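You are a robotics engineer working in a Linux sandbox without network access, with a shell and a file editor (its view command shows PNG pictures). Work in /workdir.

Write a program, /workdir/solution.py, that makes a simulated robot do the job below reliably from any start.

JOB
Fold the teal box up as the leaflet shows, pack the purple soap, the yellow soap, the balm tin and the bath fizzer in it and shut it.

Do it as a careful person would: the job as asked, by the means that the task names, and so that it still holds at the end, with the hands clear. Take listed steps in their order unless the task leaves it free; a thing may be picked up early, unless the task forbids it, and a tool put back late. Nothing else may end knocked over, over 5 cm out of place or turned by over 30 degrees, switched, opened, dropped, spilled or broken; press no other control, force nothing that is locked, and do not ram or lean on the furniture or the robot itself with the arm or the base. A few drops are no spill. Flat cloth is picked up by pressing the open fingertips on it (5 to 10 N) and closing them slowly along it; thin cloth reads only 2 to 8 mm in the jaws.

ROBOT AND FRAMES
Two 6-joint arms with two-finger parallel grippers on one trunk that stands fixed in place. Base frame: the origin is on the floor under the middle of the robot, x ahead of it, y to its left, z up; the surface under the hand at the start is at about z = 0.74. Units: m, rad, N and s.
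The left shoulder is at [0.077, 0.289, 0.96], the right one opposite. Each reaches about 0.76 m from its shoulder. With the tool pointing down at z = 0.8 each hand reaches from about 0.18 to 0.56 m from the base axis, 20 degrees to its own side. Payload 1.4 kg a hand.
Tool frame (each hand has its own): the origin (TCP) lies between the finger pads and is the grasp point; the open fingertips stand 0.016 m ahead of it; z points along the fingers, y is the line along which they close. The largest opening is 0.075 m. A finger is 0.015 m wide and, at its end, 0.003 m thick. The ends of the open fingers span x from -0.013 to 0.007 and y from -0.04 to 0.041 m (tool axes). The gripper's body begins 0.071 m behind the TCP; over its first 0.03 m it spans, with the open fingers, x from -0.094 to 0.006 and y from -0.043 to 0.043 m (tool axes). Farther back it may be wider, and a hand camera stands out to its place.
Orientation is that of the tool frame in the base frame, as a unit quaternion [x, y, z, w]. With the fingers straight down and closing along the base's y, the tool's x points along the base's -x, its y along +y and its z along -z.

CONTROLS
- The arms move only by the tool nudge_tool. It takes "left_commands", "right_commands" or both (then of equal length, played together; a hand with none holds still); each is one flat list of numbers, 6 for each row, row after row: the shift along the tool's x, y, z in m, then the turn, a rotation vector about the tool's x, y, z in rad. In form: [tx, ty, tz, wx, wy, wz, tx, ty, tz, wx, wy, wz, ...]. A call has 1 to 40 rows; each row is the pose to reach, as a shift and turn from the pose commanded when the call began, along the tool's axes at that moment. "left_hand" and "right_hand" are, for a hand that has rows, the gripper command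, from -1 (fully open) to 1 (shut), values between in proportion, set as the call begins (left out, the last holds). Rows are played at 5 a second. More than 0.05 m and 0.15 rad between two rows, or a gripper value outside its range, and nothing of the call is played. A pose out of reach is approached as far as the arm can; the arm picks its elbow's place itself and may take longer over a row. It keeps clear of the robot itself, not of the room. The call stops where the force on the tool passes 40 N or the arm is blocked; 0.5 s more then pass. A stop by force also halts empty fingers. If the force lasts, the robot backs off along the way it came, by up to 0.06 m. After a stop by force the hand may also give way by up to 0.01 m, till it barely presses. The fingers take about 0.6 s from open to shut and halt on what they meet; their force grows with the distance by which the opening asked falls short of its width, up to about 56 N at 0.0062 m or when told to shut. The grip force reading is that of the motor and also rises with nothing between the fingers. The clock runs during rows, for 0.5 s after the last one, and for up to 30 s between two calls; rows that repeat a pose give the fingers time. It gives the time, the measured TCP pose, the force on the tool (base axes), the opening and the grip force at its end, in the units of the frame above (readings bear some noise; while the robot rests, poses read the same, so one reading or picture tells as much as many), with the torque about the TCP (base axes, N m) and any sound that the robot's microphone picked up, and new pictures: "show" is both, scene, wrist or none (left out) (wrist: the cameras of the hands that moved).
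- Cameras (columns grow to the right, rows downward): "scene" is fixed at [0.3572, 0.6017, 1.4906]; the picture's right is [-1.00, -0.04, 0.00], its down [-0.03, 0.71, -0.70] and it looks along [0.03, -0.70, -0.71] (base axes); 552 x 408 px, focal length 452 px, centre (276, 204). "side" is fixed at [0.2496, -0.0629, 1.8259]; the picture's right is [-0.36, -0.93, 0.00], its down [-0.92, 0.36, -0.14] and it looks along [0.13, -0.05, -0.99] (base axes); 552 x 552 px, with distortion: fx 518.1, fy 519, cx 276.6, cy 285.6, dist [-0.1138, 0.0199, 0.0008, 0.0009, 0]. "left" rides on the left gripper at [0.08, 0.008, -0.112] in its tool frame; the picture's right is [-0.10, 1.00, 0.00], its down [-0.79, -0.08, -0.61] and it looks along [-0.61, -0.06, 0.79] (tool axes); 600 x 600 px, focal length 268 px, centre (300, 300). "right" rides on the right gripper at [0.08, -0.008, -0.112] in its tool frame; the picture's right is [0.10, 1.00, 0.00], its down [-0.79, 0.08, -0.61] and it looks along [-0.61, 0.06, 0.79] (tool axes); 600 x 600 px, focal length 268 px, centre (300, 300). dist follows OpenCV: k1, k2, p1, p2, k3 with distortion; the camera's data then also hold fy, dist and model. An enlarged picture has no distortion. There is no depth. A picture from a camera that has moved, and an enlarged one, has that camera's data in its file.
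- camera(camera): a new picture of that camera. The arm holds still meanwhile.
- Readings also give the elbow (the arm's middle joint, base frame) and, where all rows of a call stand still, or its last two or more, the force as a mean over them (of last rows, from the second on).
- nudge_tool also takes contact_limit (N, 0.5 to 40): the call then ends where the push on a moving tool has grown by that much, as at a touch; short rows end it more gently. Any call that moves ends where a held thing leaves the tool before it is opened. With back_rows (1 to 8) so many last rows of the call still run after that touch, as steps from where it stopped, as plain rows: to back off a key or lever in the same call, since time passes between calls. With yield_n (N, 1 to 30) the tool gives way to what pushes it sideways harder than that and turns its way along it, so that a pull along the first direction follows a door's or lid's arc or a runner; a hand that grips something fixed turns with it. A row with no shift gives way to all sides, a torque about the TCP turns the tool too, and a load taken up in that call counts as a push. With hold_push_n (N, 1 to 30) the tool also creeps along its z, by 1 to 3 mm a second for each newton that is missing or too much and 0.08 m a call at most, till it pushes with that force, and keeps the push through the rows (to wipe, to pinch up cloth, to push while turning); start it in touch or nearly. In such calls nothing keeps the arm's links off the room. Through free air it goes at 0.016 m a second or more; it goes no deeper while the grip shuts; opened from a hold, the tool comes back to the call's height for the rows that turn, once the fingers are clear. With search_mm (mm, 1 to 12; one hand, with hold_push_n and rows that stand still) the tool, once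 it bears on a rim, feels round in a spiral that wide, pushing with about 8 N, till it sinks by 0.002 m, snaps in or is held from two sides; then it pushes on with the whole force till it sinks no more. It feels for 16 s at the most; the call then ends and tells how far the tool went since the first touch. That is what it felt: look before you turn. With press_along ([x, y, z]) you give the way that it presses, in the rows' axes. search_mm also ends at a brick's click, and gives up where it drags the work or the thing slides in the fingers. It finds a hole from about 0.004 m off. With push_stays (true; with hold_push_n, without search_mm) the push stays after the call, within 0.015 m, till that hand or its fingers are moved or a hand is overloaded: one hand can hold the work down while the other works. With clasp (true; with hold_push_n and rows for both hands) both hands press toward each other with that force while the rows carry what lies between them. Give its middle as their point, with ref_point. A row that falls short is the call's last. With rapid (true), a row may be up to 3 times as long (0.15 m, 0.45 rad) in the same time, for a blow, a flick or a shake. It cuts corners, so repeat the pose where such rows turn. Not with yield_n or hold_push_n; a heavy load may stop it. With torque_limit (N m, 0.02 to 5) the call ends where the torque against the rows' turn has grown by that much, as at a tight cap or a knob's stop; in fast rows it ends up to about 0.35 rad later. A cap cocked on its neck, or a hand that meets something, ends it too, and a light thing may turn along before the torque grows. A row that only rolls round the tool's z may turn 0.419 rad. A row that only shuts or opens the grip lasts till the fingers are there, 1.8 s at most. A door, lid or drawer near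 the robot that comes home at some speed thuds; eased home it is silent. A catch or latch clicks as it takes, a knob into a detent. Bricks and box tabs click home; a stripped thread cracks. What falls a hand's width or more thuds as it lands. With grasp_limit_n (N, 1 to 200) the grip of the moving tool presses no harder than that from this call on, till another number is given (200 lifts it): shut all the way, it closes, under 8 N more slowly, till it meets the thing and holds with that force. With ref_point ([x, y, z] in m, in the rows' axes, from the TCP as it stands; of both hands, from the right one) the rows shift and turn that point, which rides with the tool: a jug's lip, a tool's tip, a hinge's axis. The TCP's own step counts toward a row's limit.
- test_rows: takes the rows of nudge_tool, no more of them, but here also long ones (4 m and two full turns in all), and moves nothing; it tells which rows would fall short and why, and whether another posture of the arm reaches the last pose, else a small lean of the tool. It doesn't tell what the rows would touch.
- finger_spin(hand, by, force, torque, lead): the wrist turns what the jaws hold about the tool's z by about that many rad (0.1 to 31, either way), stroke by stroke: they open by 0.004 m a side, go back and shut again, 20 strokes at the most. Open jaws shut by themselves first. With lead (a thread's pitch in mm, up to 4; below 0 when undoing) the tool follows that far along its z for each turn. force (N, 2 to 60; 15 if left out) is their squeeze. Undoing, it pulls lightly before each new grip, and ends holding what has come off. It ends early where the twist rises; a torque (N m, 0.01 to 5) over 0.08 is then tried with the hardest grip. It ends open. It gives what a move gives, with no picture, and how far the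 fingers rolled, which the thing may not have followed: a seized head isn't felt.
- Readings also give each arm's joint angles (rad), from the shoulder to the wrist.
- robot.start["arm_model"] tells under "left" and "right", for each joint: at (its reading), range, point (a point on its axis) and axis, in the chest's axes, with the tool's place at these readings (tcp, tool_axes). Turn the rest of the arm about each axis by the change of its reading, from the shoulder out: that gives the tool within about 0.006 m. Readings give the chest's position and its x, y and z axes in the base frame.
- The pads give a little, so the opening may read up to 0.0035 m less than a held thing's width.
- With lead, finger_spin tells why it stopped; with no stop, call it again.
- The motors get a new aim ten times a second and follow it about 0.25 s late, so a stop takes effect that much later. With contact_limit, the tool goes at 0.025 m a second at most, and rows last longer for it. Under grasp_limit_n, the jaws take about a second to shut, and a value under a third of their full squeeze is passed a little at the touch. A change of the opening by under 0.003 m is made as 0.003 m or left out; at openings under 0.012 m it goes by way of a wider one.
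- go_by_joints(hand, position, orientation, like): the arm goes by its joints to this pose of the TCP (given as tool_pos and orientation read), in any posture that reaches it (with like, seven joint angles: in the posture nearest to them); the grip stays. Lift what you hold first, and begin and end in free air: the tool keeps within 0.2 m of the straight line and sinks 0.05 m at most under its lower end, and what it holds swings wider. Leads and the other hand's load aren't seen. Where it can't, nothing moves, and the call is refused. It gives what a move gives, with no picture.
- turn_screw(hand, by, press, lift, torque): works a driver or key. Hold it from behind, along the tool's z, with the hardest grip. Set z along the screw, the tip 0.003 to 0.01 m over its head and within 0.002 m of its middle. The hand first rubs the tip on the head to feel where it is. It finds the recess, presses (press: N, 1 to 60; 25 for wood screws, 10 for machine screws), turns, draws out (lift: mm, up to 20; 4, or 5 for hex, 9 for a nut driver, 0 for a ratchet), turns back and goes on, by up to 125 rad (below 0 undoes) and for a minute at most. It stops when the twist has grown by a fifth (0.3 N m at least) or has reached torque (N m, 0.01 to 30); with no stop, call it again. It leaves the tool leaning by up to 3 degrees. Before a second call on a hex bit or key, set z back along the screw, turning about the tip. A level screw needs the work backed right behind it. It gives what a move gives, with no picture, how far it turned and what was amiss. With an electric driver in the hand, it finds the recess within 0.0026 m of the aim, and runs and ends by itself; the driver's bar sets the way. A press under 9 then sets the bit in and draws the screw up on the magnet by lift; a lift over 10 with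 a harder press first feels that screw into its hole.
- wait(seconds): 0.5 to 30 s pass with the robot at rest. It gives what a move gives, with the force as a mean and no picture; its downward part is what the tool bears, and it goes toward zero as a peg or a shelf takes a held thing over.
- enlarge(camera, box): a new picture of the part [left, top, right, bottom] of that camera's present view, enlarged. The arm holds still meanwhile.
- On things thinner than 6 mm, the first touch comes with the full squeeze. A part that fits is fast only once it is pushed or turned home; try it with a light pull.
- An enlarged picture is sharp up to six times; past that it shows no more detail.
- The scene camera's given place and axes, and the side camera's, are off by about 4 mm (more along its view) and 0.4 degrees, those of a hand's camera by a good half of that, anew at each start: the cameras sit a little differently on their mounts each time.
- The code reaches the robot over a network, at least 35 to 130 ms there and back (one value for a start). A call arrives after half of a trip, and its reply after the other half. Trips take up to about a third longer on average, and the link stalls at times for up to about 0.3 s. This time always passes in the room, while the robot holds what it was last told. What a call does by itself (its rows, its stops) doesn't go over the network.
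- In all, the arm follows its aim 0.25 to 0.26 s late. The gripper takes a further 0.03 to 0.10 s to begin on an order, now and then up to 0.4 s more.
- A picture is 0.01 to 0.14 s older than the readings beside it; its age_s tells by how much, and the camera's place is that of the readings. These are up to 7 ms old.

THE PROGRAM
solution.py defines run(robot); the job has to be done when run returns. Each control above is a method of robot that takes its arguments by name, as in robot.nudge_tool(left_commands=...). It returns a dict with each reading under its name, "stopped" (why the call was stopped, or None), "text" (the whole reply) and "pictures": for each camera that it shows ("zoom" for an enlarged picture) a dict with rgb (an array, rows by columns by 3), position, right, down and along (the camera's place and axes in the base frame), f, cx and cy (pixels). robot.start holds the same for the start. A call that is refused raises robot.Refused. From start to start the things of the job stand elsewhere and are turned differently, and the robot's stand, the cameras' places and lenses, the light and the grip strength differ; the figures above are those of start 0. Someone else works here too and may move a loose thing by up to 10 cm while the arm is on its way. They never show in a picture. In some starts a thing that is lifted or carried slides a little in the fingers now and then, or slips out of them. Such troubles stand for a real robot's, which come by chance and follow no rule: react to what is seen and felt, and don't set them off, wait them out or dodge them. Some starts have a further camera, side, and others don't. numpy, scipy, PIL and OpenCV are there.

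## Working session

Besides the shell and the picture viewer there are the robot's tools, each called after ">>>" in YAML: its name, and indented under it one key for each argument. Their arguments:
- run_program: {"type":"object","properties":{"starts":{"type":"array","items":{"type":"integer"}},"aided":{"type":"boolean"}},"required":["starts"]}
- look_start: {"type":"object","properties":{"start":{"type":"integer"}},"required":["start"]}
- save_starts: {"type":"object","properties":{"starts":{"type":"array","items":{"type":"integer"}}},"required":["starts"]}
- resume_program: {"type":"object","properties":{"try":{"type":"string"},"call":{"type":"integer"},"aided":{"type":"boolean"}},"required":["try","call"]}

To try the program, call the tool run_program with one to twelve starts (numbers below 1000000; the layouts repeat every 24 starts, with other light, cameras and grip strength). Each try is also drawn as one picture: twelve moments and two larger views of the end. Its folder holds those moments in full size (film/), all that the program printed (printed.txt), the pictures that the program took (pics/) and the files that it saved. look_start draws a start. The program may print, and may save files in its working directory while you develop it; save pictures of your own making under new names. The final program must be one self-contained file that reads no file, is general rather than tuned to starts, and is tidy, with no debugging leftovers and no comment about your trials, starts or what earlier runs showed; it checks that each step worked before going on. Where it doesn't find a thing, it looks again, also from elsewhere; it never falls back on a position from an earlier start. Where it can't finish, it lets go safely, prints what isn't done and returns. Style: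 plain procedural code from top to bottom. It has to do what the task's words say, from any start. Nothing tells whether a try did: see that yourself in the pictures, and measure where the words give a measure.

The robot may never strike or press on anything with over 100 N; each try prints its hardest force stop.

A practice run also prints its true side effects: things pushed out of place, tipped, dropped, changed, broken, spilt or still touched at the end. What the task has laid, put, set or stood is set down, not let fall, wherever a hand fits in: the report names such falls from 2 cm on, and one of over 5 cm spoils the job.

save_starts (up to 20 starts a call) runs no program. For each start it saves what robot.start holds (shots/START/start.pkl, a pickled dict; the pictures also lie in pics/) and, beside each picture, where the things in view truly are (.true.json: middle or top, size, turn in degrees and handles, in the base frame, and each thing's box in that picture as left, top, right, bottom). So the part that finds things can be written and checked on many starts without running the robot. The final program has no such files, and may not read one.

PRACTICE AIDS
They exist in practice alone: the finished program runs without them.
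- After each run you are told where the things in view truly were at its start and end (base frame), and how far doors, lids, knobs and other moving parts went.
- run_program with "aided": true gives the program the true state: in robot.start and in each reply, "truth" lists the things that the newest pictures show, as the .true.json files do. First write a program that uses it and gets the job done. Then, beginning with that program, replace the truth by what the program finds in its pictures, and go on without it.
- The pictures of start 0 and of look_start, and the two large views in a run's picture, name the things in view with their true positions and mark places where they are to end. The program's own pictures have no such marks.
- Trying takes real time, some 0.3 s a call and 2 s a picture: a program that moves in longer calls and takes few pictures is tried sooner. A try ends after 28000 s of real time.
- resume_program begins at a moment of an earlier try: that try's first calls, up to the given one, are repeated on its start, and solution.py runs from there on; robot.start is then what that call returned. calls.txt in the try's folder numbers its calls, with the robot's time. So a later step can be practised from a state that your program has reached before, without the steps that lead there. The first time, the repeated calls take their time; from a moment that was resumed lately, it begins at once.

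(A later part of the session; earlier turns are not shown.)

```bash
cd /workdir; ls; wc -l src/*; cat src/d_fold.py
```

```text
__pycache__
dev
pics
runs
shots
solution.py
src
start0
  267 src/a_arm.py
  322 src/b_see.py
   79 src/bb_things.py
  208 src/c_box.py
  289 src/d_fold.py
  144 src/e_carry.py
  167 src/f_lid.py
   49 src/g_run.py
 1525 total


# ---------------------------------------------------------------- folding a flap

def crease(name, width, along, camera):
    """Break the crease of a flap that lies flat.

    One fingertip holds the card down inside the crease. The other is squeezed on the flap's edge and rolls it up,
    briskly, because it creeps off so thin an edge."""
    def astride(gap, roll, height=0.0, force=(0, 0), share=0.0):
        span = gap + 0.004
        place = [width - 0.068, HALF + height] + share * polar(span, roll)
        return at_hinge(h, hinge(name, along), camera, -roll, place, (share - 0.5) * span, force)

    h = 'left'
    move({'right': aside('right'), h: pose(Rz(camera - 180) @ DOWN, (0.36, 0.14, 0.91))}, by_joints=True)
    move({h: astride(OPEN, -2, 0.06)}, by_joints=True)
    look(h)
    move({h: astride(OPEN, -2, 0.008)}, step=0.02)
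    settle({h: astride(OPEN, -2, 0.008)})
    move({h: [astride(OPEN, -2, 0, (0, -n), 0.5) for n in (0, 8, 22)]}, step=0.01, linger=1)
    move({h: astride(0.066, -2, 0, (0, -22), 0.5)}, {h: 0.035}, linger=4, grasp_limit_n=16)
    LOG('squeezed', name, jaws(h), S.reply[h + '_finger_force'], in_hinge(h, hinge(name, along), jaws(h) / 2))
    move({h: [astride(jaws(h) - 0.005 * t, 620 * width * t - 2, 0, (-7, -25)) for t in (0.25, 0.5, 0.75, 1)]}, step=0.047)
    LOG('rolled', jaws(h), S.reply[h + '_finger_force'], TRUE(h, name))
    move({h: astride(0.064, 10, 0, (0, -8))}, step=0.014)
    move({h: astride(0.07, 2, 0.002)}, {h: OPEN}, step=0.012, grasp_limit_n=200)
    move({h: astride(OPEN, -2, 0.06)})
    LOG('creased', TRUE(h, name))
    S.folds[name] = 15


def fold_over(h, name, width, along, camera, hold, far, seconds):
    """Take a creased flap up by its edge, fold it to `far` degrees and keep it there; it springs back to over half."""
    g, F, gap = OTHER[h], hinge(name, along), 0.026
    edge, top = polar(width, S.folds[name])
    level, height = max(0.0, top - 0.016), 0.52 * width
    past = height / np.tan(np.radians(min(far, 130)))

    def finger(y, z, force=(0, 0)):
        return at_hinge(h, F, camera, 14, (y, z), gap / 2, force)

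    def on_face(angle, force=0.0):
        return finger(*polar(0.63 * width, angle) + polar(HALF, angle - 90), polar(force, angle + 90))

    move({h: finger(edge + 0.011, 0.06), g: pin(g, hold, 0.07)}, {h: gap, g: SHUT}, by_joints=True)
    move({h: [finger(edge + 0.011, level + 0.012), finger(edge + 0.01, level)], g: [pin(g, hold, 0.012), pin(g, hold)]},
         step=0.018)
    move({h: finger(edge + 0.009, level, (0, -1.5)), g: pin(g, hold, 0, 26)}, step=0.012, linger=1)
    move({h: finger(edge - 0.002, level, (-4, -1.5))}, step=0.01, linger=1)
    LOG('at edge', name, in_hinge(h, F, gap / 2) - [edge, level], felt(h).round(1), TRUE(h, name))
    if not level:
        F = shifted(F, F[:3, 1] * np.clip(in_hinge(h, F, gap / 2)[0] - edge, -0.009, 0.003))
    move({h: [finger(edge - y, level + t * (height - level), (-5.5, n)) for y, t, n in ((0.004, 0.25, 0), (0.01, 0.6, 1))]},
         step=0.006)
    LOG('lifted', in_hinge(h, F, gap / 2), felt(h).round(1), TRUE(h, name))
    for y, most in ((0.3 * width, 13), (0, 13), (past / 2, 8), (past, 6)):
        push_along(h, [finger(y, height)], most)
        LOG('pushed', in_hinge(h, F, gap / 2), felt(h).round(1), TRUE(h, name))
    move({h: on_face(far, 5)}, step=0.01)
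    LOG('far', TRUE(h, name), in_hinge(h, F, 0.013), felt(h).round(1), felt(g).round(1))
    pause(seconds)
    S.folds[name] = 0.57 * far
    clear = polar(width, S.folds[name])[0] + 0.012
    move({h: [on_face(a) for a in np.linspace(far, S.folds[name], 4)[1:]] + [finger(clear, height), finger(clear, 0.06)],
          g: [pin(g, hold, 0, 26)] * 3 + [pin(g, hold), pin(g, hold, 0.05)]}, step=0.02)
    seen = locate(take_views(), [name])
    LOG('set', name, seen, S.folds[name], S.place, TRUE(h, name))
    if not seen:
        find_box(name)


# ---------------------------------------------------------------- the sides and their ears

def on_base(h):
    """Where a hand holds the base down, out of the other hand's way."""
    return own_side(h, spot(0, 0.058, Rx(-22) @ DOWN))


def crease_side(h):
    name = h + ' side'
    place_box(FLAT_PLACE, 0.02, name)
    if S.folds[name] < 10:
        crease(name, 0.043, -0.02 if h == 'left' else 0.03, 180)


def fold_side(h):
    name = h + ' side'
    place_box(FLAT_PLACE, 0.035, name)
    if S.folds[name] < 7:
        crease_side(h)
        find_box(name)
    fold_over(h, name, 0.043, 0, 180, on_base(OTHER[h]), 142, 8)
    if S.folds[name] < 68:
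        raise Failed(f'the {name} does not stay up')


def ear_pose(h, end, angle, force=0.0, clear=0.0, height=0.0):
    """The shut fingertips low against the outer face of an ear at this angle; `end` is -1 in front and 1 behind."""
    c, s = cos_sin(angle)
    out, inward = np.array([end * c, -s, 0]), np.array([-end * s, -c, 0])
    place = [end * 0.0733, 0.0925, 0.012 + height] + 0.037 * out - (HALF + 0.005 + clear) * inward
    roll = np.interp(angle, [0, 60], [-122, -135]) if end < 0 else np.interp(angle, [0, 90], [-50, 20])
    R = Rx(-np.interp(angle, [30, 110], [28, 14])) @ Rz(roll) @ DOWN
    B = box_frame()
    return pressing(h, B @ own_side(h, pose(R, place - R @ TIP)), B[:3, :3] @ (force * inward * [1, SIGN[h], 1]))


def fold_ears(h):
    """Push a side's ears in, far enough for them to stay across the box."""
    g, ears = OTHER[h], {1: h + ' back ear', -1: h + ' front ear'}
    place_box(FLAT_PLACE, 0.025, h + ' side', *ears.values())
    hold = on_base(g)
    move({g: pin(g, hold, 0.07)}, {g: SHUT, h: SHUT}, by_joints=True)
    move({g: [pin(g, hold, 0.015), pin(g, hold), pin(g, hold, 0, 15)]}, step=0.015)
    for end in [end for end, name in ears.items() if S.folds[name] < 72]:
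        move({h: ear_pose(h, end, 0, 0, 0.02, 0.06)}, by_joints=True)
        move({h: ear_pose(h, end, 0, 0, 0.02)}, step=0.02)
        move({h: [ear_pose(h, end, angle, np.interp(angle, [0, 25, 55], [1, 2.5, 1]))
                  for angle in (0, 12, 25, 40, 55, 70, 85, 100, 115, 130 if end > 0 else 145)]}, step=0.016)
        pause(4)
        move({h: [ear_pose(h, end, angle, 0, 0.003) for angle in (115, 95, 75)]
              + [ear_pose(h, end, 65, 0, 0.008, 0.06)]}, step=0.02)
        S.folds[ears[end]] = 85
    move({g: [pin(g, hold), pin(g, hold, 0.07)]}, step=0.02)
    find_box(h + ' side', *ears.values())
    ALL('ears')
    if min(S.folds[name] for name in ears.values()) < 65:
        raise Failed(f'the {h} ears do not stay in')


# ---------------------------------------------------------------- the front wall

BEHIND_FRONT = spot(0.0315, 0.012, TURNED @ Rx(-28) @ DOWN)  # where the left hand holds the base of the turned box


def front(lean, place, outward=0.0, force=(0, 0)):
    """The right hand's aim at the front crease of the turned box."""
    return at_hinge('right', hinge('front'), 180, lean, place, outward, force)


def crease_front():
    """Hold the front wall down and tip the box up over it until the crease between them gives."""
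    place_box(TURNED_PLACE, 0.013, 'left side', 'right side', 'front')
    if S.folds['front'] > 7:
        return
    F, hold = hinge('front'), spot(-0.0915, 0.008, TURNED @ Rx(30) @ DOWN)
    move({'right': pin('right', hold, 0.07)}, {'right': SHUT}, by_joints=True)
    grip_wall('left', on_wall('left', 'left side', 0.04, 90, 90 - S.folds['left side']), 14)
    move({'right': [pin('right', hold, 0.012), pin('right', hold), pin('right', hold, 0, 18)]}, step=0.015)
    grip = aimed('left')

    def tipped(angle, force=0):
        G = F @ pose(Rx(-angle), 0) @ np.linalg.inv(F)
        upright = pose(Ry(0.85 * angle * np.sign(F[:3, 0] @ grip[:3, 1])), 0)
        return pressing('left', G @ grip @ upright, force * G[:3, 2])

    move({'left': [tipped(a, n) for a, n in ((10, 1.5), (20, 3), (28, 3.5), (36, 3))]}, step=0.012)
    pause(2)
    LOG('tipped', TRUE('right', 'front wall'))
    move({'left': [tipped(a) for a in (30, 20, 12)]}, step=0.015)
    move({'left': [tipped(a) for a in (9, 6, 3, 0)],
          'right': [pin('right', hold, 0, 3)] + [pin('right', hold, z) for z in (0.004, 0.01, 0.07)]}, step=0.015)
    let_go('left')
    S.folds['front'] = 10
    find_box('front')
    if S.folds['front'] < 6:
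        raise Failed('the front wall could not be creased')


def crease_top():
    """Lift the front flap, grip it down to the wall's top and bend it there by lowering the wall again."""
    place_box(TURNED_PLACE, 0.025, 'front', 'top')
    if S.folds['top'] > 14:
        return
    gap = 0.04

    def at_top(angle, lean, lift=0.0):
        return front(lean, polar(0.044, angle), force=polar(lift, angle + 90))

    move({'right': front(35, (0.106, 0.05), gap / 2), 'left': pin('left', BEHIND_FRONT, 0.07)},
         {'right': gap, 'left': SHUT}, by_joints=True)
    move({'right': [front(35, (0.104, 0.012), gap / 2), front(35, (0.102, 0.001), gap / 2)],
          'left': [pin('left', BEHIND_FRONT, 0.012), pin('left', BEHIND_FRONT)]}, step=0.018)
    move({'right': front(35, (0.084, 0.001), gap / 2, (-1, 0)), 'left': pin('left', BEHIND_FRONT, 0, 18)}, step=0.012)
    move({'right': [front(35, polar(r, a), gap / 2, polar(2, a + 90)) for r, a in ((0.072, 10), (0.058, 28), (0.046, 48))]},
         step=0.014)
    move({'right': at_top(55, 35, 2)}, {'right': 0.016}, step=0.008)
    move({}, {'right': SHUT}, linger=3, grasp_limit_n=50)
    LOG('gripped', jaws('right'), TRUE('right', *FRONT), in_hinge('right', hinge('front')))
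    if jaws('right') < 0.001:
        raise Failed('the front flap is not between the fingers')
    move({'right': [at_top(55, lean, lift) for lean, lift in ((22, -1), (10, -3), (0, -4), (-8, -3))]}, step=0.014, linger=2)
    LOG('bent', TRUE('right', *FRONT))
    move({'right': [at_top(42, -10, -2), at_top(26, -12, -3), at_top(12, -14, -4), at_top(5, -15, -6)]}, step=0.01)
    pause(4)
    LOG('bent', TRUE('right', *FRONT))
    move({'right': [at_top(20, -8), at_top(40, -10, 1), at_top(60, -13, 3), at_top(30, 10)]}, step=0.012)
    move({}, {'right': gap}, linger=2, grasp_limit_n=200)
    move({'right': front(10, (0.05, 0.1)), 'left': [pin('left', BEHIND_FRONT), pin('left', BEHIND_FRONT, 0.07)]}, step=0.025)
    S.folds.update(front=20, top=50)
    find_box('front', 'top')
    ALL('top')
    if S.folds['front'] + S.folds['top'] < 45:
        raise Failed('the top of the front wall could not be creased')


def leading(gap, lean, place, force=(0, 0)):
    """The right hand's aim with its inner fingertip at this place."""
    return front(lean, place, -gap / 2 - 0.002, force)


def roll_front():
    """With the inner finger, push the front wall up, its flap over the ears and the inner wall down behind them.

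    The flap takes the ears along as it presses the sides upright; easing off lets them spring back to the wall."""
    gap = 0.05
    move({'right': leading(gap, 10, (0.075, 0.09)), 'left': pin('left', BEHIND_FRONT, 0.07)},
         {'right': gap, 'left': SHUT}, by_joints=True)
    move({'right': [leading(gap, 10, (0.07, z)) for z in (0.06, 0.035, 0.022)],
          'left': [pin('left', BEHIND_FRONT, 0.012), pin('left', BEHIND_FRONT), pin('left', BEHIND_FRONT, 0, 18)]}, step=0.015)
    move({'right': [leading(gap, 10, polar(0.045, angle), polar(n, angle + 90))
                    for angle, n in ((28, 0), (45, 2), (62, 3), (80, 3.5))]}, step=0.012)
    TELL('up')
    push_along('right', [leading(gap, 10, place) for place in ((-0.004, 0.05), (-0.016, 0.054), (-0.028, 0.052))], 6, 0.008)
    TELL('over')
    move({'right': [leading(gap, 5, (-0.029, 0.047), (0, -7)), leading(gap, 0, (-0.029, 0.041), (0, -10))]}, step=0.006, linger=1)
    TELL('flat')
    for ease in (0.044, 0.047, 0.05, 0.05):
        if in_hinge('right', hinge('front'))[1] < 0.03:
            break
        move({'right': leading(gap, 0, (-0.029, ease), (-1, -0.5))}, step=0.008, linger=3)
        TELL('eased')
        move({'right': [leading(gap, 0, (-0.03, z), (0, -n)) for z, n in ((0.04, 8), (0.036, 15))]}, step=0.006, linger=2)
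        TELL('bent')
    push_along('right', [leading(gap, 0, (-0.032, z)) for z in (0.02, 0.01, 0.002)], 12, 0.008)
    move({'right': leading(gap, 0, (-0.029, 0), (2.5, -8))}, step=0.006, linger=1)
    TELL('down')
    floor = in_hinge('right', hinge('front'))[1]
    if floor > 0.014:
        raise Failed('the inner wall does not go down')
    move({'right': leading(gap, 0, (-0.027, floor + 0.007), (3, 1))}, step=0.008, linger=1)
    return floor


def seat_front(floor):
    """Pinch the inner wall upright, then ease the grip and push: the sliding fingers take the tabs into their slots."""
    middle = -0.005
    for height in (0.007, 0.013, 0.01, 0.007, 0.013, 0.01):
        move({'right': front(0, (middle, floor + height))}, {'right': SHUT}, linger=5, grasp_limit_n=200)
        TELL('pinched')
        if jaws('right') < 0.006:
            raise Failed('the inner wall is not between the fingers')
        if jaws('right') < 0.0105:
            move({}, {'right': SHUT}, linger=5, grasp_limit_n=14)
            move({'right': front(0, in_hinge('right', hinge('front')), force=(0, -21))}, step=0.004, linger=2)
            TELL(('seat', S.reply['right_finger_force']))
            relax('right')
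        if S.clicks:
            return
        middle = in_hinge('right', hinge('front'))[0]
        move({}, {'right': jaws('right') + 0.006}, linger=1, grasp_limit_n=200)
        move({'right': front(0, (middle, floor + 0.012))}, step=0.012)


def press_front():
    """Press the latched wall home from above."""
    middle = in_hinge('right', hinge('front'))[0]
    move({}, {'right': 0.022}, linger=1, grasp_limit_n=200)
    move({'right': front(0, (middle, 0.056))}, step=0.02)
    move({}, {'right': SHUT}, linger=2)
    settle({'right': front(0, (middle - 0.001, 0.054))})
    move({'right': [front(0, (middle - 0.001, 0.044), force=(0, -n)) for n in (0, 8, 16, 24)]}, step=0.008, linger=2)
    TELL('pressed')
    move({'right': [front(0, (middle - 0.001, 0.047)), front(0, (middle, 0.1))]}, step=0.02)


def lock_front():
    place_box(TURNED_PLACE, 0.025, 'front', 'top', 'inner')
    S.folds.update(front=50, top=52, inner=25)
    floor = roll_front()
    S.clicks = 0
    seat_front(floor)
    press_front()
    move({'left': [pin('left', BEHIND_FRONT), pin('left', BEHIND_FRONT, 0.09)]}, step=0.02)
    S.folds.update({name: 90 for h in HANDS for name in ('front', 'top', 'inner', h + ' side', h + ' front ear')})
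    find_box('front')
    if S.folds['front'] < 78:
        raise Failed('the front wall does not stay up')
```

```bash
cd /workdir; cat src/a_arm.py src/f_lid.py src/g_run.py
```

```text
"""Fold the teal mailer box as its leaflet shows, pack the four things in it and shut it."""
from types import SimpleNamespace

import cv2
import numpy as np
from scipy.spatial.transform import Rotation

S = SimpleNamespace()  # what is known of the robot, the box and the things to pack
HANDS = ('left', 'right')
SIGN = {'left': 1, 'right': -1}
OTHER = {'left': 'right', 'right': 'left'}
TABLE = 0.74


class Failed(Exception):
    """A step could not be done."""


# ---------------------------------------------------------------- poses

def pose(R, p):
    M = np.eye(4)
    M[:3, :3], M[:3, 3] = R, p
    return M


def turn(v):
    return Rotation.from_rotvec(v).as_matrix()


def rotvec(R):
    return Rotation.from_matrix(R).as_rotvec()


def Rx(deg):
    return turn([np.radians(deg), 0, 0])


def Ry(deg):
    return turn([0, np.radians(deg), 0])


def Rz(deg):
    return turn([0, 0, np.radians(deg)])


def apply(M, p):
    return np.asarray(p, float) @ M[:3, :3].T + M[:3, 3]


def between(A, B, t):
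    R = A[:3, :3] @ turn(t * rotvec(A[:3, :3].T @ B[:3, :3]))
    return pose(R, A[:3, 3] + t * (B[:3, 3] - A[:3, 3]))


def shifted(M, d):
    return pose(M[:3, :3], M[:3, 3] + d)


def cos_sin(deg):
    return np.cos(np.radians(deg)), np.sin(np.radians(deg))


def polar(radius, deg):
    return radius * np.array(cos_sin(deg))


DOWN = np.diag([-1.0, 1.0, -1.0])
TIP = np.array([0.0, 0.0, 0.016])  # between the fingertips, in the tool frame


# ---------------------------------------------------------------- arms

UPPER, FORE, BEND, WRIST = 0.264, 0.25224, 0.24017, 0.074
FLANGE = np.array([0.044, 0.0, 0.1663])
JOINT_LOW = np.array([-2.57, -1.52, BEND + 0.15, -1.52, 0.05, -2.045])
JOINT_HIGH = np.array([3.0, 2.04, 3.04, 1.52, 3.09, 2.045])
STIFFNESS = np.array([75.0, 75.0, 75.0, 11.0, 11.0, 10.0])  # N m / rad
DRAG = np.radians([0.33, 0.70, 0.62, 0.45, 0.38, 0.52])  # how far friction leaves a joint behind its aim
PLAY = np.radians([0.18, 0.05, 0.0, 0.08, 0.08, 0.09])  # how far a link stays behind its motor


def fk(h, q):
    s = SIGN[h]
    A = turn([0, 0, -s * q[0]])
    angles = np.array([q[1], q[1] + q[2] - BEND, q[1] + q[2] + q[3]])
    links = np.array([UPPER, FORE, WRIST])
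    R = A @ turn([0, angles[2], 0]) @ turn([-s * (q[4] - np.pi / 2), 0, 0]) @ turn([0, 0, -s * q[5]])
    return pose(R, A @ [0.02 + links @ np.sin(angles), 0, links @ np.cos(angles)] + [0.06, 0.3 * s, 0.96] + R @ FLANGE)


def ik(h, M):
    s = SIGN[h]
    p = apply(M, -FLANGE) - [0.06, 0.3 * s, 0.96]
    yaw = np.arctan2(p[1], p[0])
    R = turn([0, 0, -yaw]) @ M[:3, :3]
    pitch = np.arctan2(R[0, 2], R[2, 2]) % (2 * np.pi)
    lean = np.arcsin(np.clip(R[1, 2], -1, 1))
    u, w = np.hypot(p[0], p[1]) - 0.02 - WRIST * np.sin(pitch), p[2] - WRIST * np.cos(pitch)
    elbow = np.arccos(np.clip((u * u + w * w - UPPER ** 2 - FORE ** 2) / (2 * UPPER * FORE), -1, 1))
    shoulder = np.arctan2(u, w) - np.arctan2(FORE * np.sin(elbow), UPPER + FORE * np.cos(elbow))
    x = (turn([0, pitch, 0]) @ turn([-lean, 0, 0])).T @ R[:, 0]
    return np.array([-s * yaw, shoulder, elbow + BEND, pitch - shoulder - elbow - BEND,
                     np.pi / 2 + s * lean, -s * np.arctan2(x[1], x[0])])


def reach_margin(h, M):
    """Degrees left to the nearest joint limit or to the stretched arm."""
    q = ik(h, M)
    return np.degrees(min((q - JOINT_LOW).min(), (JOINT_HIGH - q).min()))


def jacobian(h, q, point):
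    here = apply(fk(h, q), point)
    return np.array([(apply(fk(h, q + d), point) - here) / 1e-5 for d in 1e-5 * np.eye(6)]).T


def reading(h):
    return pose(Rotation.from_quat(S.reply[h + '_orientation']).as_matrix(), S.reply[h + '_tool_pos'])


def link_joints(h):
    return ik(h, reading(h)) - PLAY * S.way[h]


def true_pose(h, q, calibration):
    return shifted(fk(h, q + calibration[:6]), calibration[6:9])


def where(h):
    return true_pose(h, link_joints(h), S.calibration[h])


def joints_for(h, M):
    return ik(h, shifted(M, -S.calibration[h][6:9])) - S.calibration[h][:6]


def aimed(h):
    return true_pose(h, S.aim[h], S.calibration[h])


def pressing(h, M, force, point=TIP):
    """The pose to aim at so that the soft arm, held up at M, presses with this force."""
    q = ik(h, M)
    return fk(h, q + jacobian(h, q, point).T @ np.asarray(force, float) / STIFFNESS)


def felt(h, point=TIP):
    """The force that the hand exerts, from how far the joints are from their aim."""
    q = link_joints(h)
    weight = 1 / np.array([0.5, 1, 1, 0.12, 0.12, 0.1])
    torque = STIFFNESS * (S.aim[h] - q)
    return np.linalg.lstsq(jacobian(h, q, point).T * weight[:, None], torque * weight, rcond=None)[0]


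def take_stock(h):
    """Take the arm's commanded pose to be the measured one."""
    S.command[h] = reading(h)
    S.aim[h] = ik(h, S.command[h])
    S.way[h] = np.zeros(6)


def begin(robot):
    S.robot, S.reply, S.clicks, S.things = robot, robot.start, 0, {}
    S.command, S.aim, S.way, S.adrift = {}, {}, {}, set()
    S.calibration = {h: np.zeros(15) for h in HANDS}
    for h in HANDS:
        take_stock(h)


def order(control, **arguments):
    """Call one of the robot's controls, keep its readings and count the clicks that it heard."""
    try:
        S.reply = control(**arguments)
    except S.robot.Refused as refusal:
        raise Failed(f'a move was refused: {refusal}') from None
    S.clicks += S.reply['text'].count('click')


def row_count(A, B, step):
    d = np.linalg.inv(A) @ B
    return max(1, int(np.ceil(max(np.linalg.norm(d[:3, 3]), 0.33 * np.linalg.norm(rotvec(d[:3, :3]))) / step - 1e-6)))


def play_rows(rows, gap, options):
    """Play rows of joint angles, leading each joint by its friction."""
    commands = [{h: S.command[h] for h in rows}]
    for row in zip(*rows.values()):
        last, goal = commands[-1], {}
        for h, q in zip(rows, row):
            S.way[h] = np.clip(S.way[h] + np.clip(3 * (q - S.aim[h]) / DRAG, -1, 1), -1, 1)
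            S.aim[h] = q
            goal[h] = fk(h, np.clip(q + S.way[h] * (DRAG + PLAY), JOINT_LOW, JOINT_HIGH))
        count = max(row_count(last[h], goal[h], 0.047) for h in rows)
        commands += [{h: between(last[h], goal[h], (i + 1) / count) for h in rows} for i in range(count)]
    for first in range(1, len(commands), 40):
        call = {h + '_hand': float(np.clip(1 - 2 * gap[h] / 0.075, -1, 1)) for h in gap}
        for h in rows:
            steps = [np.linalg.inv(S.command[h]) @ row[h] for row in commands[first:first + 40]]
            call[h + '_commands'] = [float(x) for M in steps for x in (*M[:3, 3], *rotvec(M[:3, :3]))]
        order(S.robot.nudge_tool, **call, **options)
        S.command.update(commands[first:first + 40][-1])
        if S.reply['stopped'] or 'out of reach' in S.reply['text']:
            for h in rows:
                take_stock(h)
                S.adrift.add(h)
            raise Failed('a move was cut short')


def move(paths, gap=None, step=0.033, by_joints=False, linger=0, **options):
    """Take the hands through their poses together, at `step` metres a row; `gap` sets the jaws."""
    gap = gap or {}
    paths = {h: p if isinstance(p, list) else [p] for h, p in paths.items()}
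    paths.update({h: [aimed(h)] for h in gap if h not in paths})
    rows = {h: [] for h in paths}
    last = {h: aimed(h) for h in paths}
    for i in range(max(len(p) for p in paths.values())):
        goal = {h: p[min(i, len(p) - 1)] for h, p in paths.items()}
        count = max(row_count(last[h], goal[h], step) for h in paths)
        for h in paths:
            a, b = joints_for(h, last[h]), joints_for(h, goal[h])
            for t in np.arange(1, count + 1) / count:
                rows[h].append(a + t * (b - a) if by_joints else joints_for(h, between(last[h], goal[h], t)))
        last = goal
    play_rows({h: r + r[-1:] * linger for h, r in rows.items()}, gap, options)


def settle(goals, within=0.0015):
    """Bring hands that are in free air right to their poses."""
    for _ in range(2):
        off = [h for h, M in goals.items() if np.linalg.norm(apply(where(h), TIP) - apply(M, TIP)) > within]
        if not off:
            return
        rows = {}
        for h in off:
            error = joints_for(h, goals[h]) - link_joints(h)
            rows[h] = [S.aim[h] + np.where(error * S.way[h] > 0, error, 0.5 * error)] * 2
        play_rows(rows, {}, {})


def push_along(h, path, most, step=0.012):
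    """Take a hand through its poses one by one, each time leading it by the resistance that it feels."""
    for M in path:
        force = felt(h)
        move({h: pressing(h, M, force * min(1, most / (np.linalg.norm(force) + 1e-6)))}, step=step)


def relax(*hands):
    """Stop pushing: aim at where the hands are."""
    move({h: where(h) for h in hands}, step=0.012)


def regain(h):
    """After a move was cut short, give the hand a commanded pose that is known again."""
    M = fk(h, S.aim[h])
    order(S.robot.go_by_joints, hand=h, position=M[:3, 3].tolist(),
          orientation=Rotation.from_matrix(M[:3, :3]).as_quat().tolist())
    S.command[h], S.way[h] = M, np.zeros(6)
    S.adrift.discard(h)


def pause(seconds):
    order(S.robot.wait, seconds=seconds)


def jaws(h):
    return S.reply[h + '_grip_width']


# ---------------------------------------------------------------- the lid

# For each flap of the lid: where the box has to lie; the flap's width, the place along its crease and the direction of the
# left hand's camera, for creasing and for folding; where the right hand holds the lid, how far and how long the flap is
# folded; and the least angle at which it must stay. The wings have to pass the sides by themselves; the tuck keeps some spring.
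LID_FLAPS = {
    'right wing': SimpleNamespace(place=TURNED_PLACE + [-0.011, 0, 0], crease=(0.034, -0.2, 90), edge=(0.034, -0.21, 270),
                                  fold=(spot(0.15, 0.055, TURNED @ Rx(28) @ Rz(120) @ DOWN), 166, 5), least=86),
    'left wing': SimpleNamespace(place=TURNED_PLACE + [0.002, -0.005, 0], crease=(0.034, 0.22, 90), edge=(0.034, 0.22, 90),
                                 fold=(spot(0.155, -0.06, TURNED @ Rx(28) @ Rz(30) @ DOWN), 166, 5), least=86),
    'tuck': SimpleNamespace(place=TURNED_PLACE, crease=(0.035, 0, 180), edge=(0.035, 0, 180),
                            fold=(spot(0.165, 0, TURNED @ Rx(25) @ DOWN), 108, 0.5), least=45)}
TUCK_GAP = 0.034  # the right hand's opening while it works on the lid


def fold_flap(name):
    flap = LID_FLAPS[name]
    place_box(flap.place, 0.016, name, about=0.2)
    if S.folds[name] < 10:
        crease(name, *flap.crease)
        place_box(flap.place, 0.016, name, about=0.2)
    move({'right': aside('right'), 'left': pose(Rz(flap.edge[2] - 180) @ DOWN, (0.38, 0.18, 0.9))}, by_joints=True)
    fold_over('left', name, *flap.edge, *flap.fold)
    move({'right': aside('right')}, by_joints=True)
    if S.folds[name] < flap.least:
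        raise Failed(f'the {name} does not stay in')


def crease_back():
    """Lift the lid by its tuck to break the back wall's crease. A pull keeps the lid's own crease straight."""
    place_box(TURNED_PLACE, 0.02, 'tuck', 'back', 'lid')
    if S.folds['back'] > 13:
        return
    hold = spot(0.066, 0.012, TURNED @ Rx(10) @ Rz(-12) @ DOWN)
    move({'right': pin('right', hold, 0.06)}, {'right': SHUT}, by_joints=True)
    grip_wall('left', on_wall('left', 'tuck', 0, 180, 35), 28)
    S.folds.update(back=0, lid=0)
    F, grip = hinge('back'), on_wall('left', 'tuck', 0, 180, 35)

    def swung(angle, pull=0):
        tip = apply(F @ pose(Rx(angle), 0) @ np.linalg.inv(F), apply(grip, TIP))
        R = turn(np.radians(0.65 * angle) * F[:3, 0]) @ grip[:3, :3]
        return pressing('left', pose(R, tip - R @ TIP), F[:3, :3] @ [0, *polar(pull, angle + 14)])

    move({'right': [pin('right', hold, 0.012), pin('right', hold), pin('right', hold, 0, 24)]}, step=0.015)
    move({'left': [swung(angle, pull) for angle, pull in ((8, 3), (18, 8), (30, 10), (42, 10), (55, 7))]}, step=0.012)
    LOG('lifted', TRUE('left', *LID), felt('left').round(1))
    pause(2.5)
    move({'left': [swung(45, 2), swung(30), swung(18)]}, step=0.02)
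    move({'right': [pin('right', hold), pin('right', hold, 0.07)]}, step=0.015)
    move({}, {'left': 0.05}, linger=2, grasp_limit_n=200)
    move({'left': shifted(aimed('left'), [0, 0, 0.06])})
    S.folds.update(back=18, tuck=50)
    find_box('back', 'lid')
    ALL('back')
    if S.folds['back'] < 13:
        raise Failed('the back wall could not be creased')


def behind(lean, place, force=(0, 0)):
    """The left hand's aim at the back crease of the turned box."""
    return at_hinge('left', hinge('back'), 180, lean, place, 0, force)


def push_lid_over():
    """Lift the lid that lies back, and the back wall with it, and push on until the lid's crease gives."""
    move({'left': [behind(lean, (y, z), (-n, 0)) for lean, y, z, n in (
        (60, 0.125, 0.05, 0), (60, 0.09, 0.075, 0.5), (58, 0.05, 0.087, 1), (52, 0.02, 0.088, 1.2),
        (45, -0.005, 0.086, 1.5))]}, step=0.013)
    push_along('left', [behind(lean, (y, z)) for lean, y, z in (
        (40, -0.018, 0.082), (36, -0.028, 0.078), (36, -0.038, 0.075), (36, -0.046, 0.072))], 8)
    move({'left': behind(36, (in_hinge('left', hinge('back'))[0] - 0.002, 0.069), (-0.5, -2))}, step=0.01)


def push_back_wall():
    """Under a lid that is creased already, push on the wall itself; else the wings would come down on the ears."""
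    move({'left': [behind(lean, (y, z), (-n, 0)) for lean, y, z, n in (
        (60, 0.06, 0.02, 0), (50, 0.025, 0.031, 0.5), (45, 0.008, 0.037, 1.5), (40, 0, 0.038, 3))]}, step=0.013, linger=1)
    move({'left': [behind(36, (-0.004, 0.05), (-2.5, 0)), behind(36, (-0.012, 0.052), (-1, -2))]}, step=0.008, linger=1)


def raise_lid():
    """Get under the lid and stand the back wall up, with the right hand as a stop in front."""
    move({'left': behind(45, (0.23, 0.13)), 'right': front(35, (0.008, 0.07))}, {h: SHUT for h in HANDS}, by_joints=True)
    move({'left': [behind(60, place) for place in ((0.235, 0.03), (0.2, 0.012), (0.16, 0.015))],
          'right': [front(35, (0.008, 0.012)), front(35, (0.008, 0)), front(35, (0.008, 0), force=(0, -20))]}, step=0.02)
    if S.folds['back'] + S.folds['lid'] > 70:
        push_back_wall()
    else:
        push_lid_over()
    move({'right': [front(35, (0.008, 0.002)), front(25, (0.035, 0.02)), front(15, (0.035, 0.07))]}, step=0.02)
    move({'right': front(15, (0.04, 0.13))}, {'right': TUCK_GAP})
    S.folds.update(back=90, lid=55, tuck=50)
    look('right', 'lid')
    LOG('raised', S.place, S.folds['lid'], TRUE('left', *LID), in_hinge('left', hinge('back')), felt('left').round(1))
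    if not 25 < S.folds['lid'] < 75:
        raise Failed('the lid does not lean over the box')


def tuck_in():
    """With the left hand as a stop behind the box, lead the tuck in behind the inner wall."""
    def on_tuck(tilt, slope, clear=0.0, force=0.0):
        """The outer fingertip on the tuck, the lid `tilt` degrees above level and the tuck `slope` degrees below."""
        corner = [-0.153, 0.044 + clear] + polar(0.143, tilt)
        lean = np.degrees(np.arcsin((polar(0.023, tilt + slope)[1] + HALF) / (TUCK_GAP + 0.002))) - tilt + 9
        return front(lean, corner + polar(0.023, -slope) + polar(HALF, 90 - slope), TUCK_GAP / 2, (-force, 0))

    move({'right': [on_tuck(32, 22, 0.06), on_tuck(46, 8, 0.02), on_tuck(46, 8, 0.004)]}, step=0.02)
    move({'right': [on_tuck(40, 16), on_tuck(33, 27), on_tuck(26, 42, 0, 0.5)]}, step=0.01)
    TELL_LID('taken')
    move({'left': [behind(30, (0, 0.075)), behind(20, (0.025, 0.055)), behind(10, (0.02, 0.012)), behind(8, (0.006, 0.008))]},
         step=0.015)
    settle({'left': behind(8, (0.006, 0.008))})
    move({'left': [behind(8, (0.006, 0)), behind(8, (0.006, 0), (0, -20))]}, step=0.012)
    for tilt, slope in ((25, 52), (25, 66), (23, 80), (20, 88), (17, 92), (14, 94)):
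        push_along('right', [on_tuck(tilt, slope, 0, 1)], 5.5, 0.008)
        TELL_LID((tilt, slope))
        if np.linalg.norm(felt('right')[:2]) > 8:
            raise Failed('the tuck does not give')
    gap = TUCK_GAP + 0.006
    move({'right': [front(lean, (y, 0.051), gap / 2, (-n, -1)) for lean, y, n in ((26, -0.017, 3), (16, -0.012, 1.5), (6, -0.006, 0))]},
         {'right': gap}, step=0.01, linger=1)
    TELL_LID('handed')
    press_lid()
    move({'left': [behind(8, (0.009, 0.002)), behind(8, (0.03, 0.03)), behind(15, (0.09, 0.1))]}, step=0.015)


def on_lid(height):
    """The right hand's inner fingertip over the lid's front edge."""
    return leading(jaws('right'), 12, (-0.026, height))


def press_lid():
    """Press the lid's front edge down, and keep it there while its creases settle."""
    move({'right': on_lid(0.051)}, step=0.008)
    push_along('right', [on_lid(z) for z in (0.047, 0.045, 0.043, 0.043)], 10, 0.005)
    TELL_LID('down')
    pause(8)
    move({'right': on_lid(0.11)}, step=0.015)


def measure_lid():
    """Tell from above whether the lid lies back, stands or is down. Gives the angle by which it is open."""
    views = views_from(DOWN, (0.30, 0.2, 0.95))
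    states = [{**S.folds, 'back': back, 'lid': lid, 'tuck': tuck} for back, lid, tuck in
              ((14, 6, 50), (30, 15, 50), (50, 28, 50), (52, 49, 55), (89, 78, 94), (89, 91, 90))]
    S.folds = max(states, key=lambda folds: cover(views, folds))
    LOG('state', [round(cover(views, f)) for f in states])
    find_box('back', 'lid')
    ALL('lid')
    return 180 - S.folds['back'] - S.folds['lid']


def shut_box():
    ajar = measure_lid()
    if ajar > 30:
        place_box(TURNED_PLACE, 0.03, 'back', 'lid')
        raise_lid()
        tuck_in()
    elif ajar > 3.5:
        move({'left': aside('left')}, {'right': TUCK_GAP}, by_joints=True)
        move({'right': on_lid(0.13)}, by_joints=True)
        press_lid()
    if measure_lid() > 3.5:
        raise Failed('the lid does not stay shut')


# ---------------------------------------------------------------- the job

def clear_table():
    persist(find_blank)
    for name in sorted(THINGS, key=lambda n: -abs(S.things.get(n, [0, 1])[1])):
        persist(park, name, tries=8)
    CHECK('cleared')


def fold_tray():
    for step in (crease_side, fold_side, fold_ears):
        for h in HANDS:
            persist(step, h)
        CHECK(step.__name__)
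    for step in (crease_front, crease_top, lock_front):
        persist(step)
        CHECK(step.__name__)


def pack_things():
    for name in sorted(THINGS, key=lambda n: abs(S.things[n][1])):
        persist(pack, name, tries=8)
    S.things = {}
    CHECK('packed')


def shut_lid():
    for name in LID_FLAPS:
        persist(fold_flap, name, tries=7)
    CHECK('flaps')
    persist(crease_back)
    CHECK('back')
    persist(shut_box)


def run(robot):
    begin(robot)
    stages = {'making room': clear_table, 'folding the box up': fold_tray, 'packing the things': pack_things,
              'shutting the box': shut_lid}
    for done, stage in enumerate(stages.values()):
        try:
            stage()
        except Failed as failure:
            back_off()
            print(f'Stopped because {failure}. Not done: {", ".join(list(stages)[done:])}.')
            return
    print('The box is folded, packed and shut.')
```

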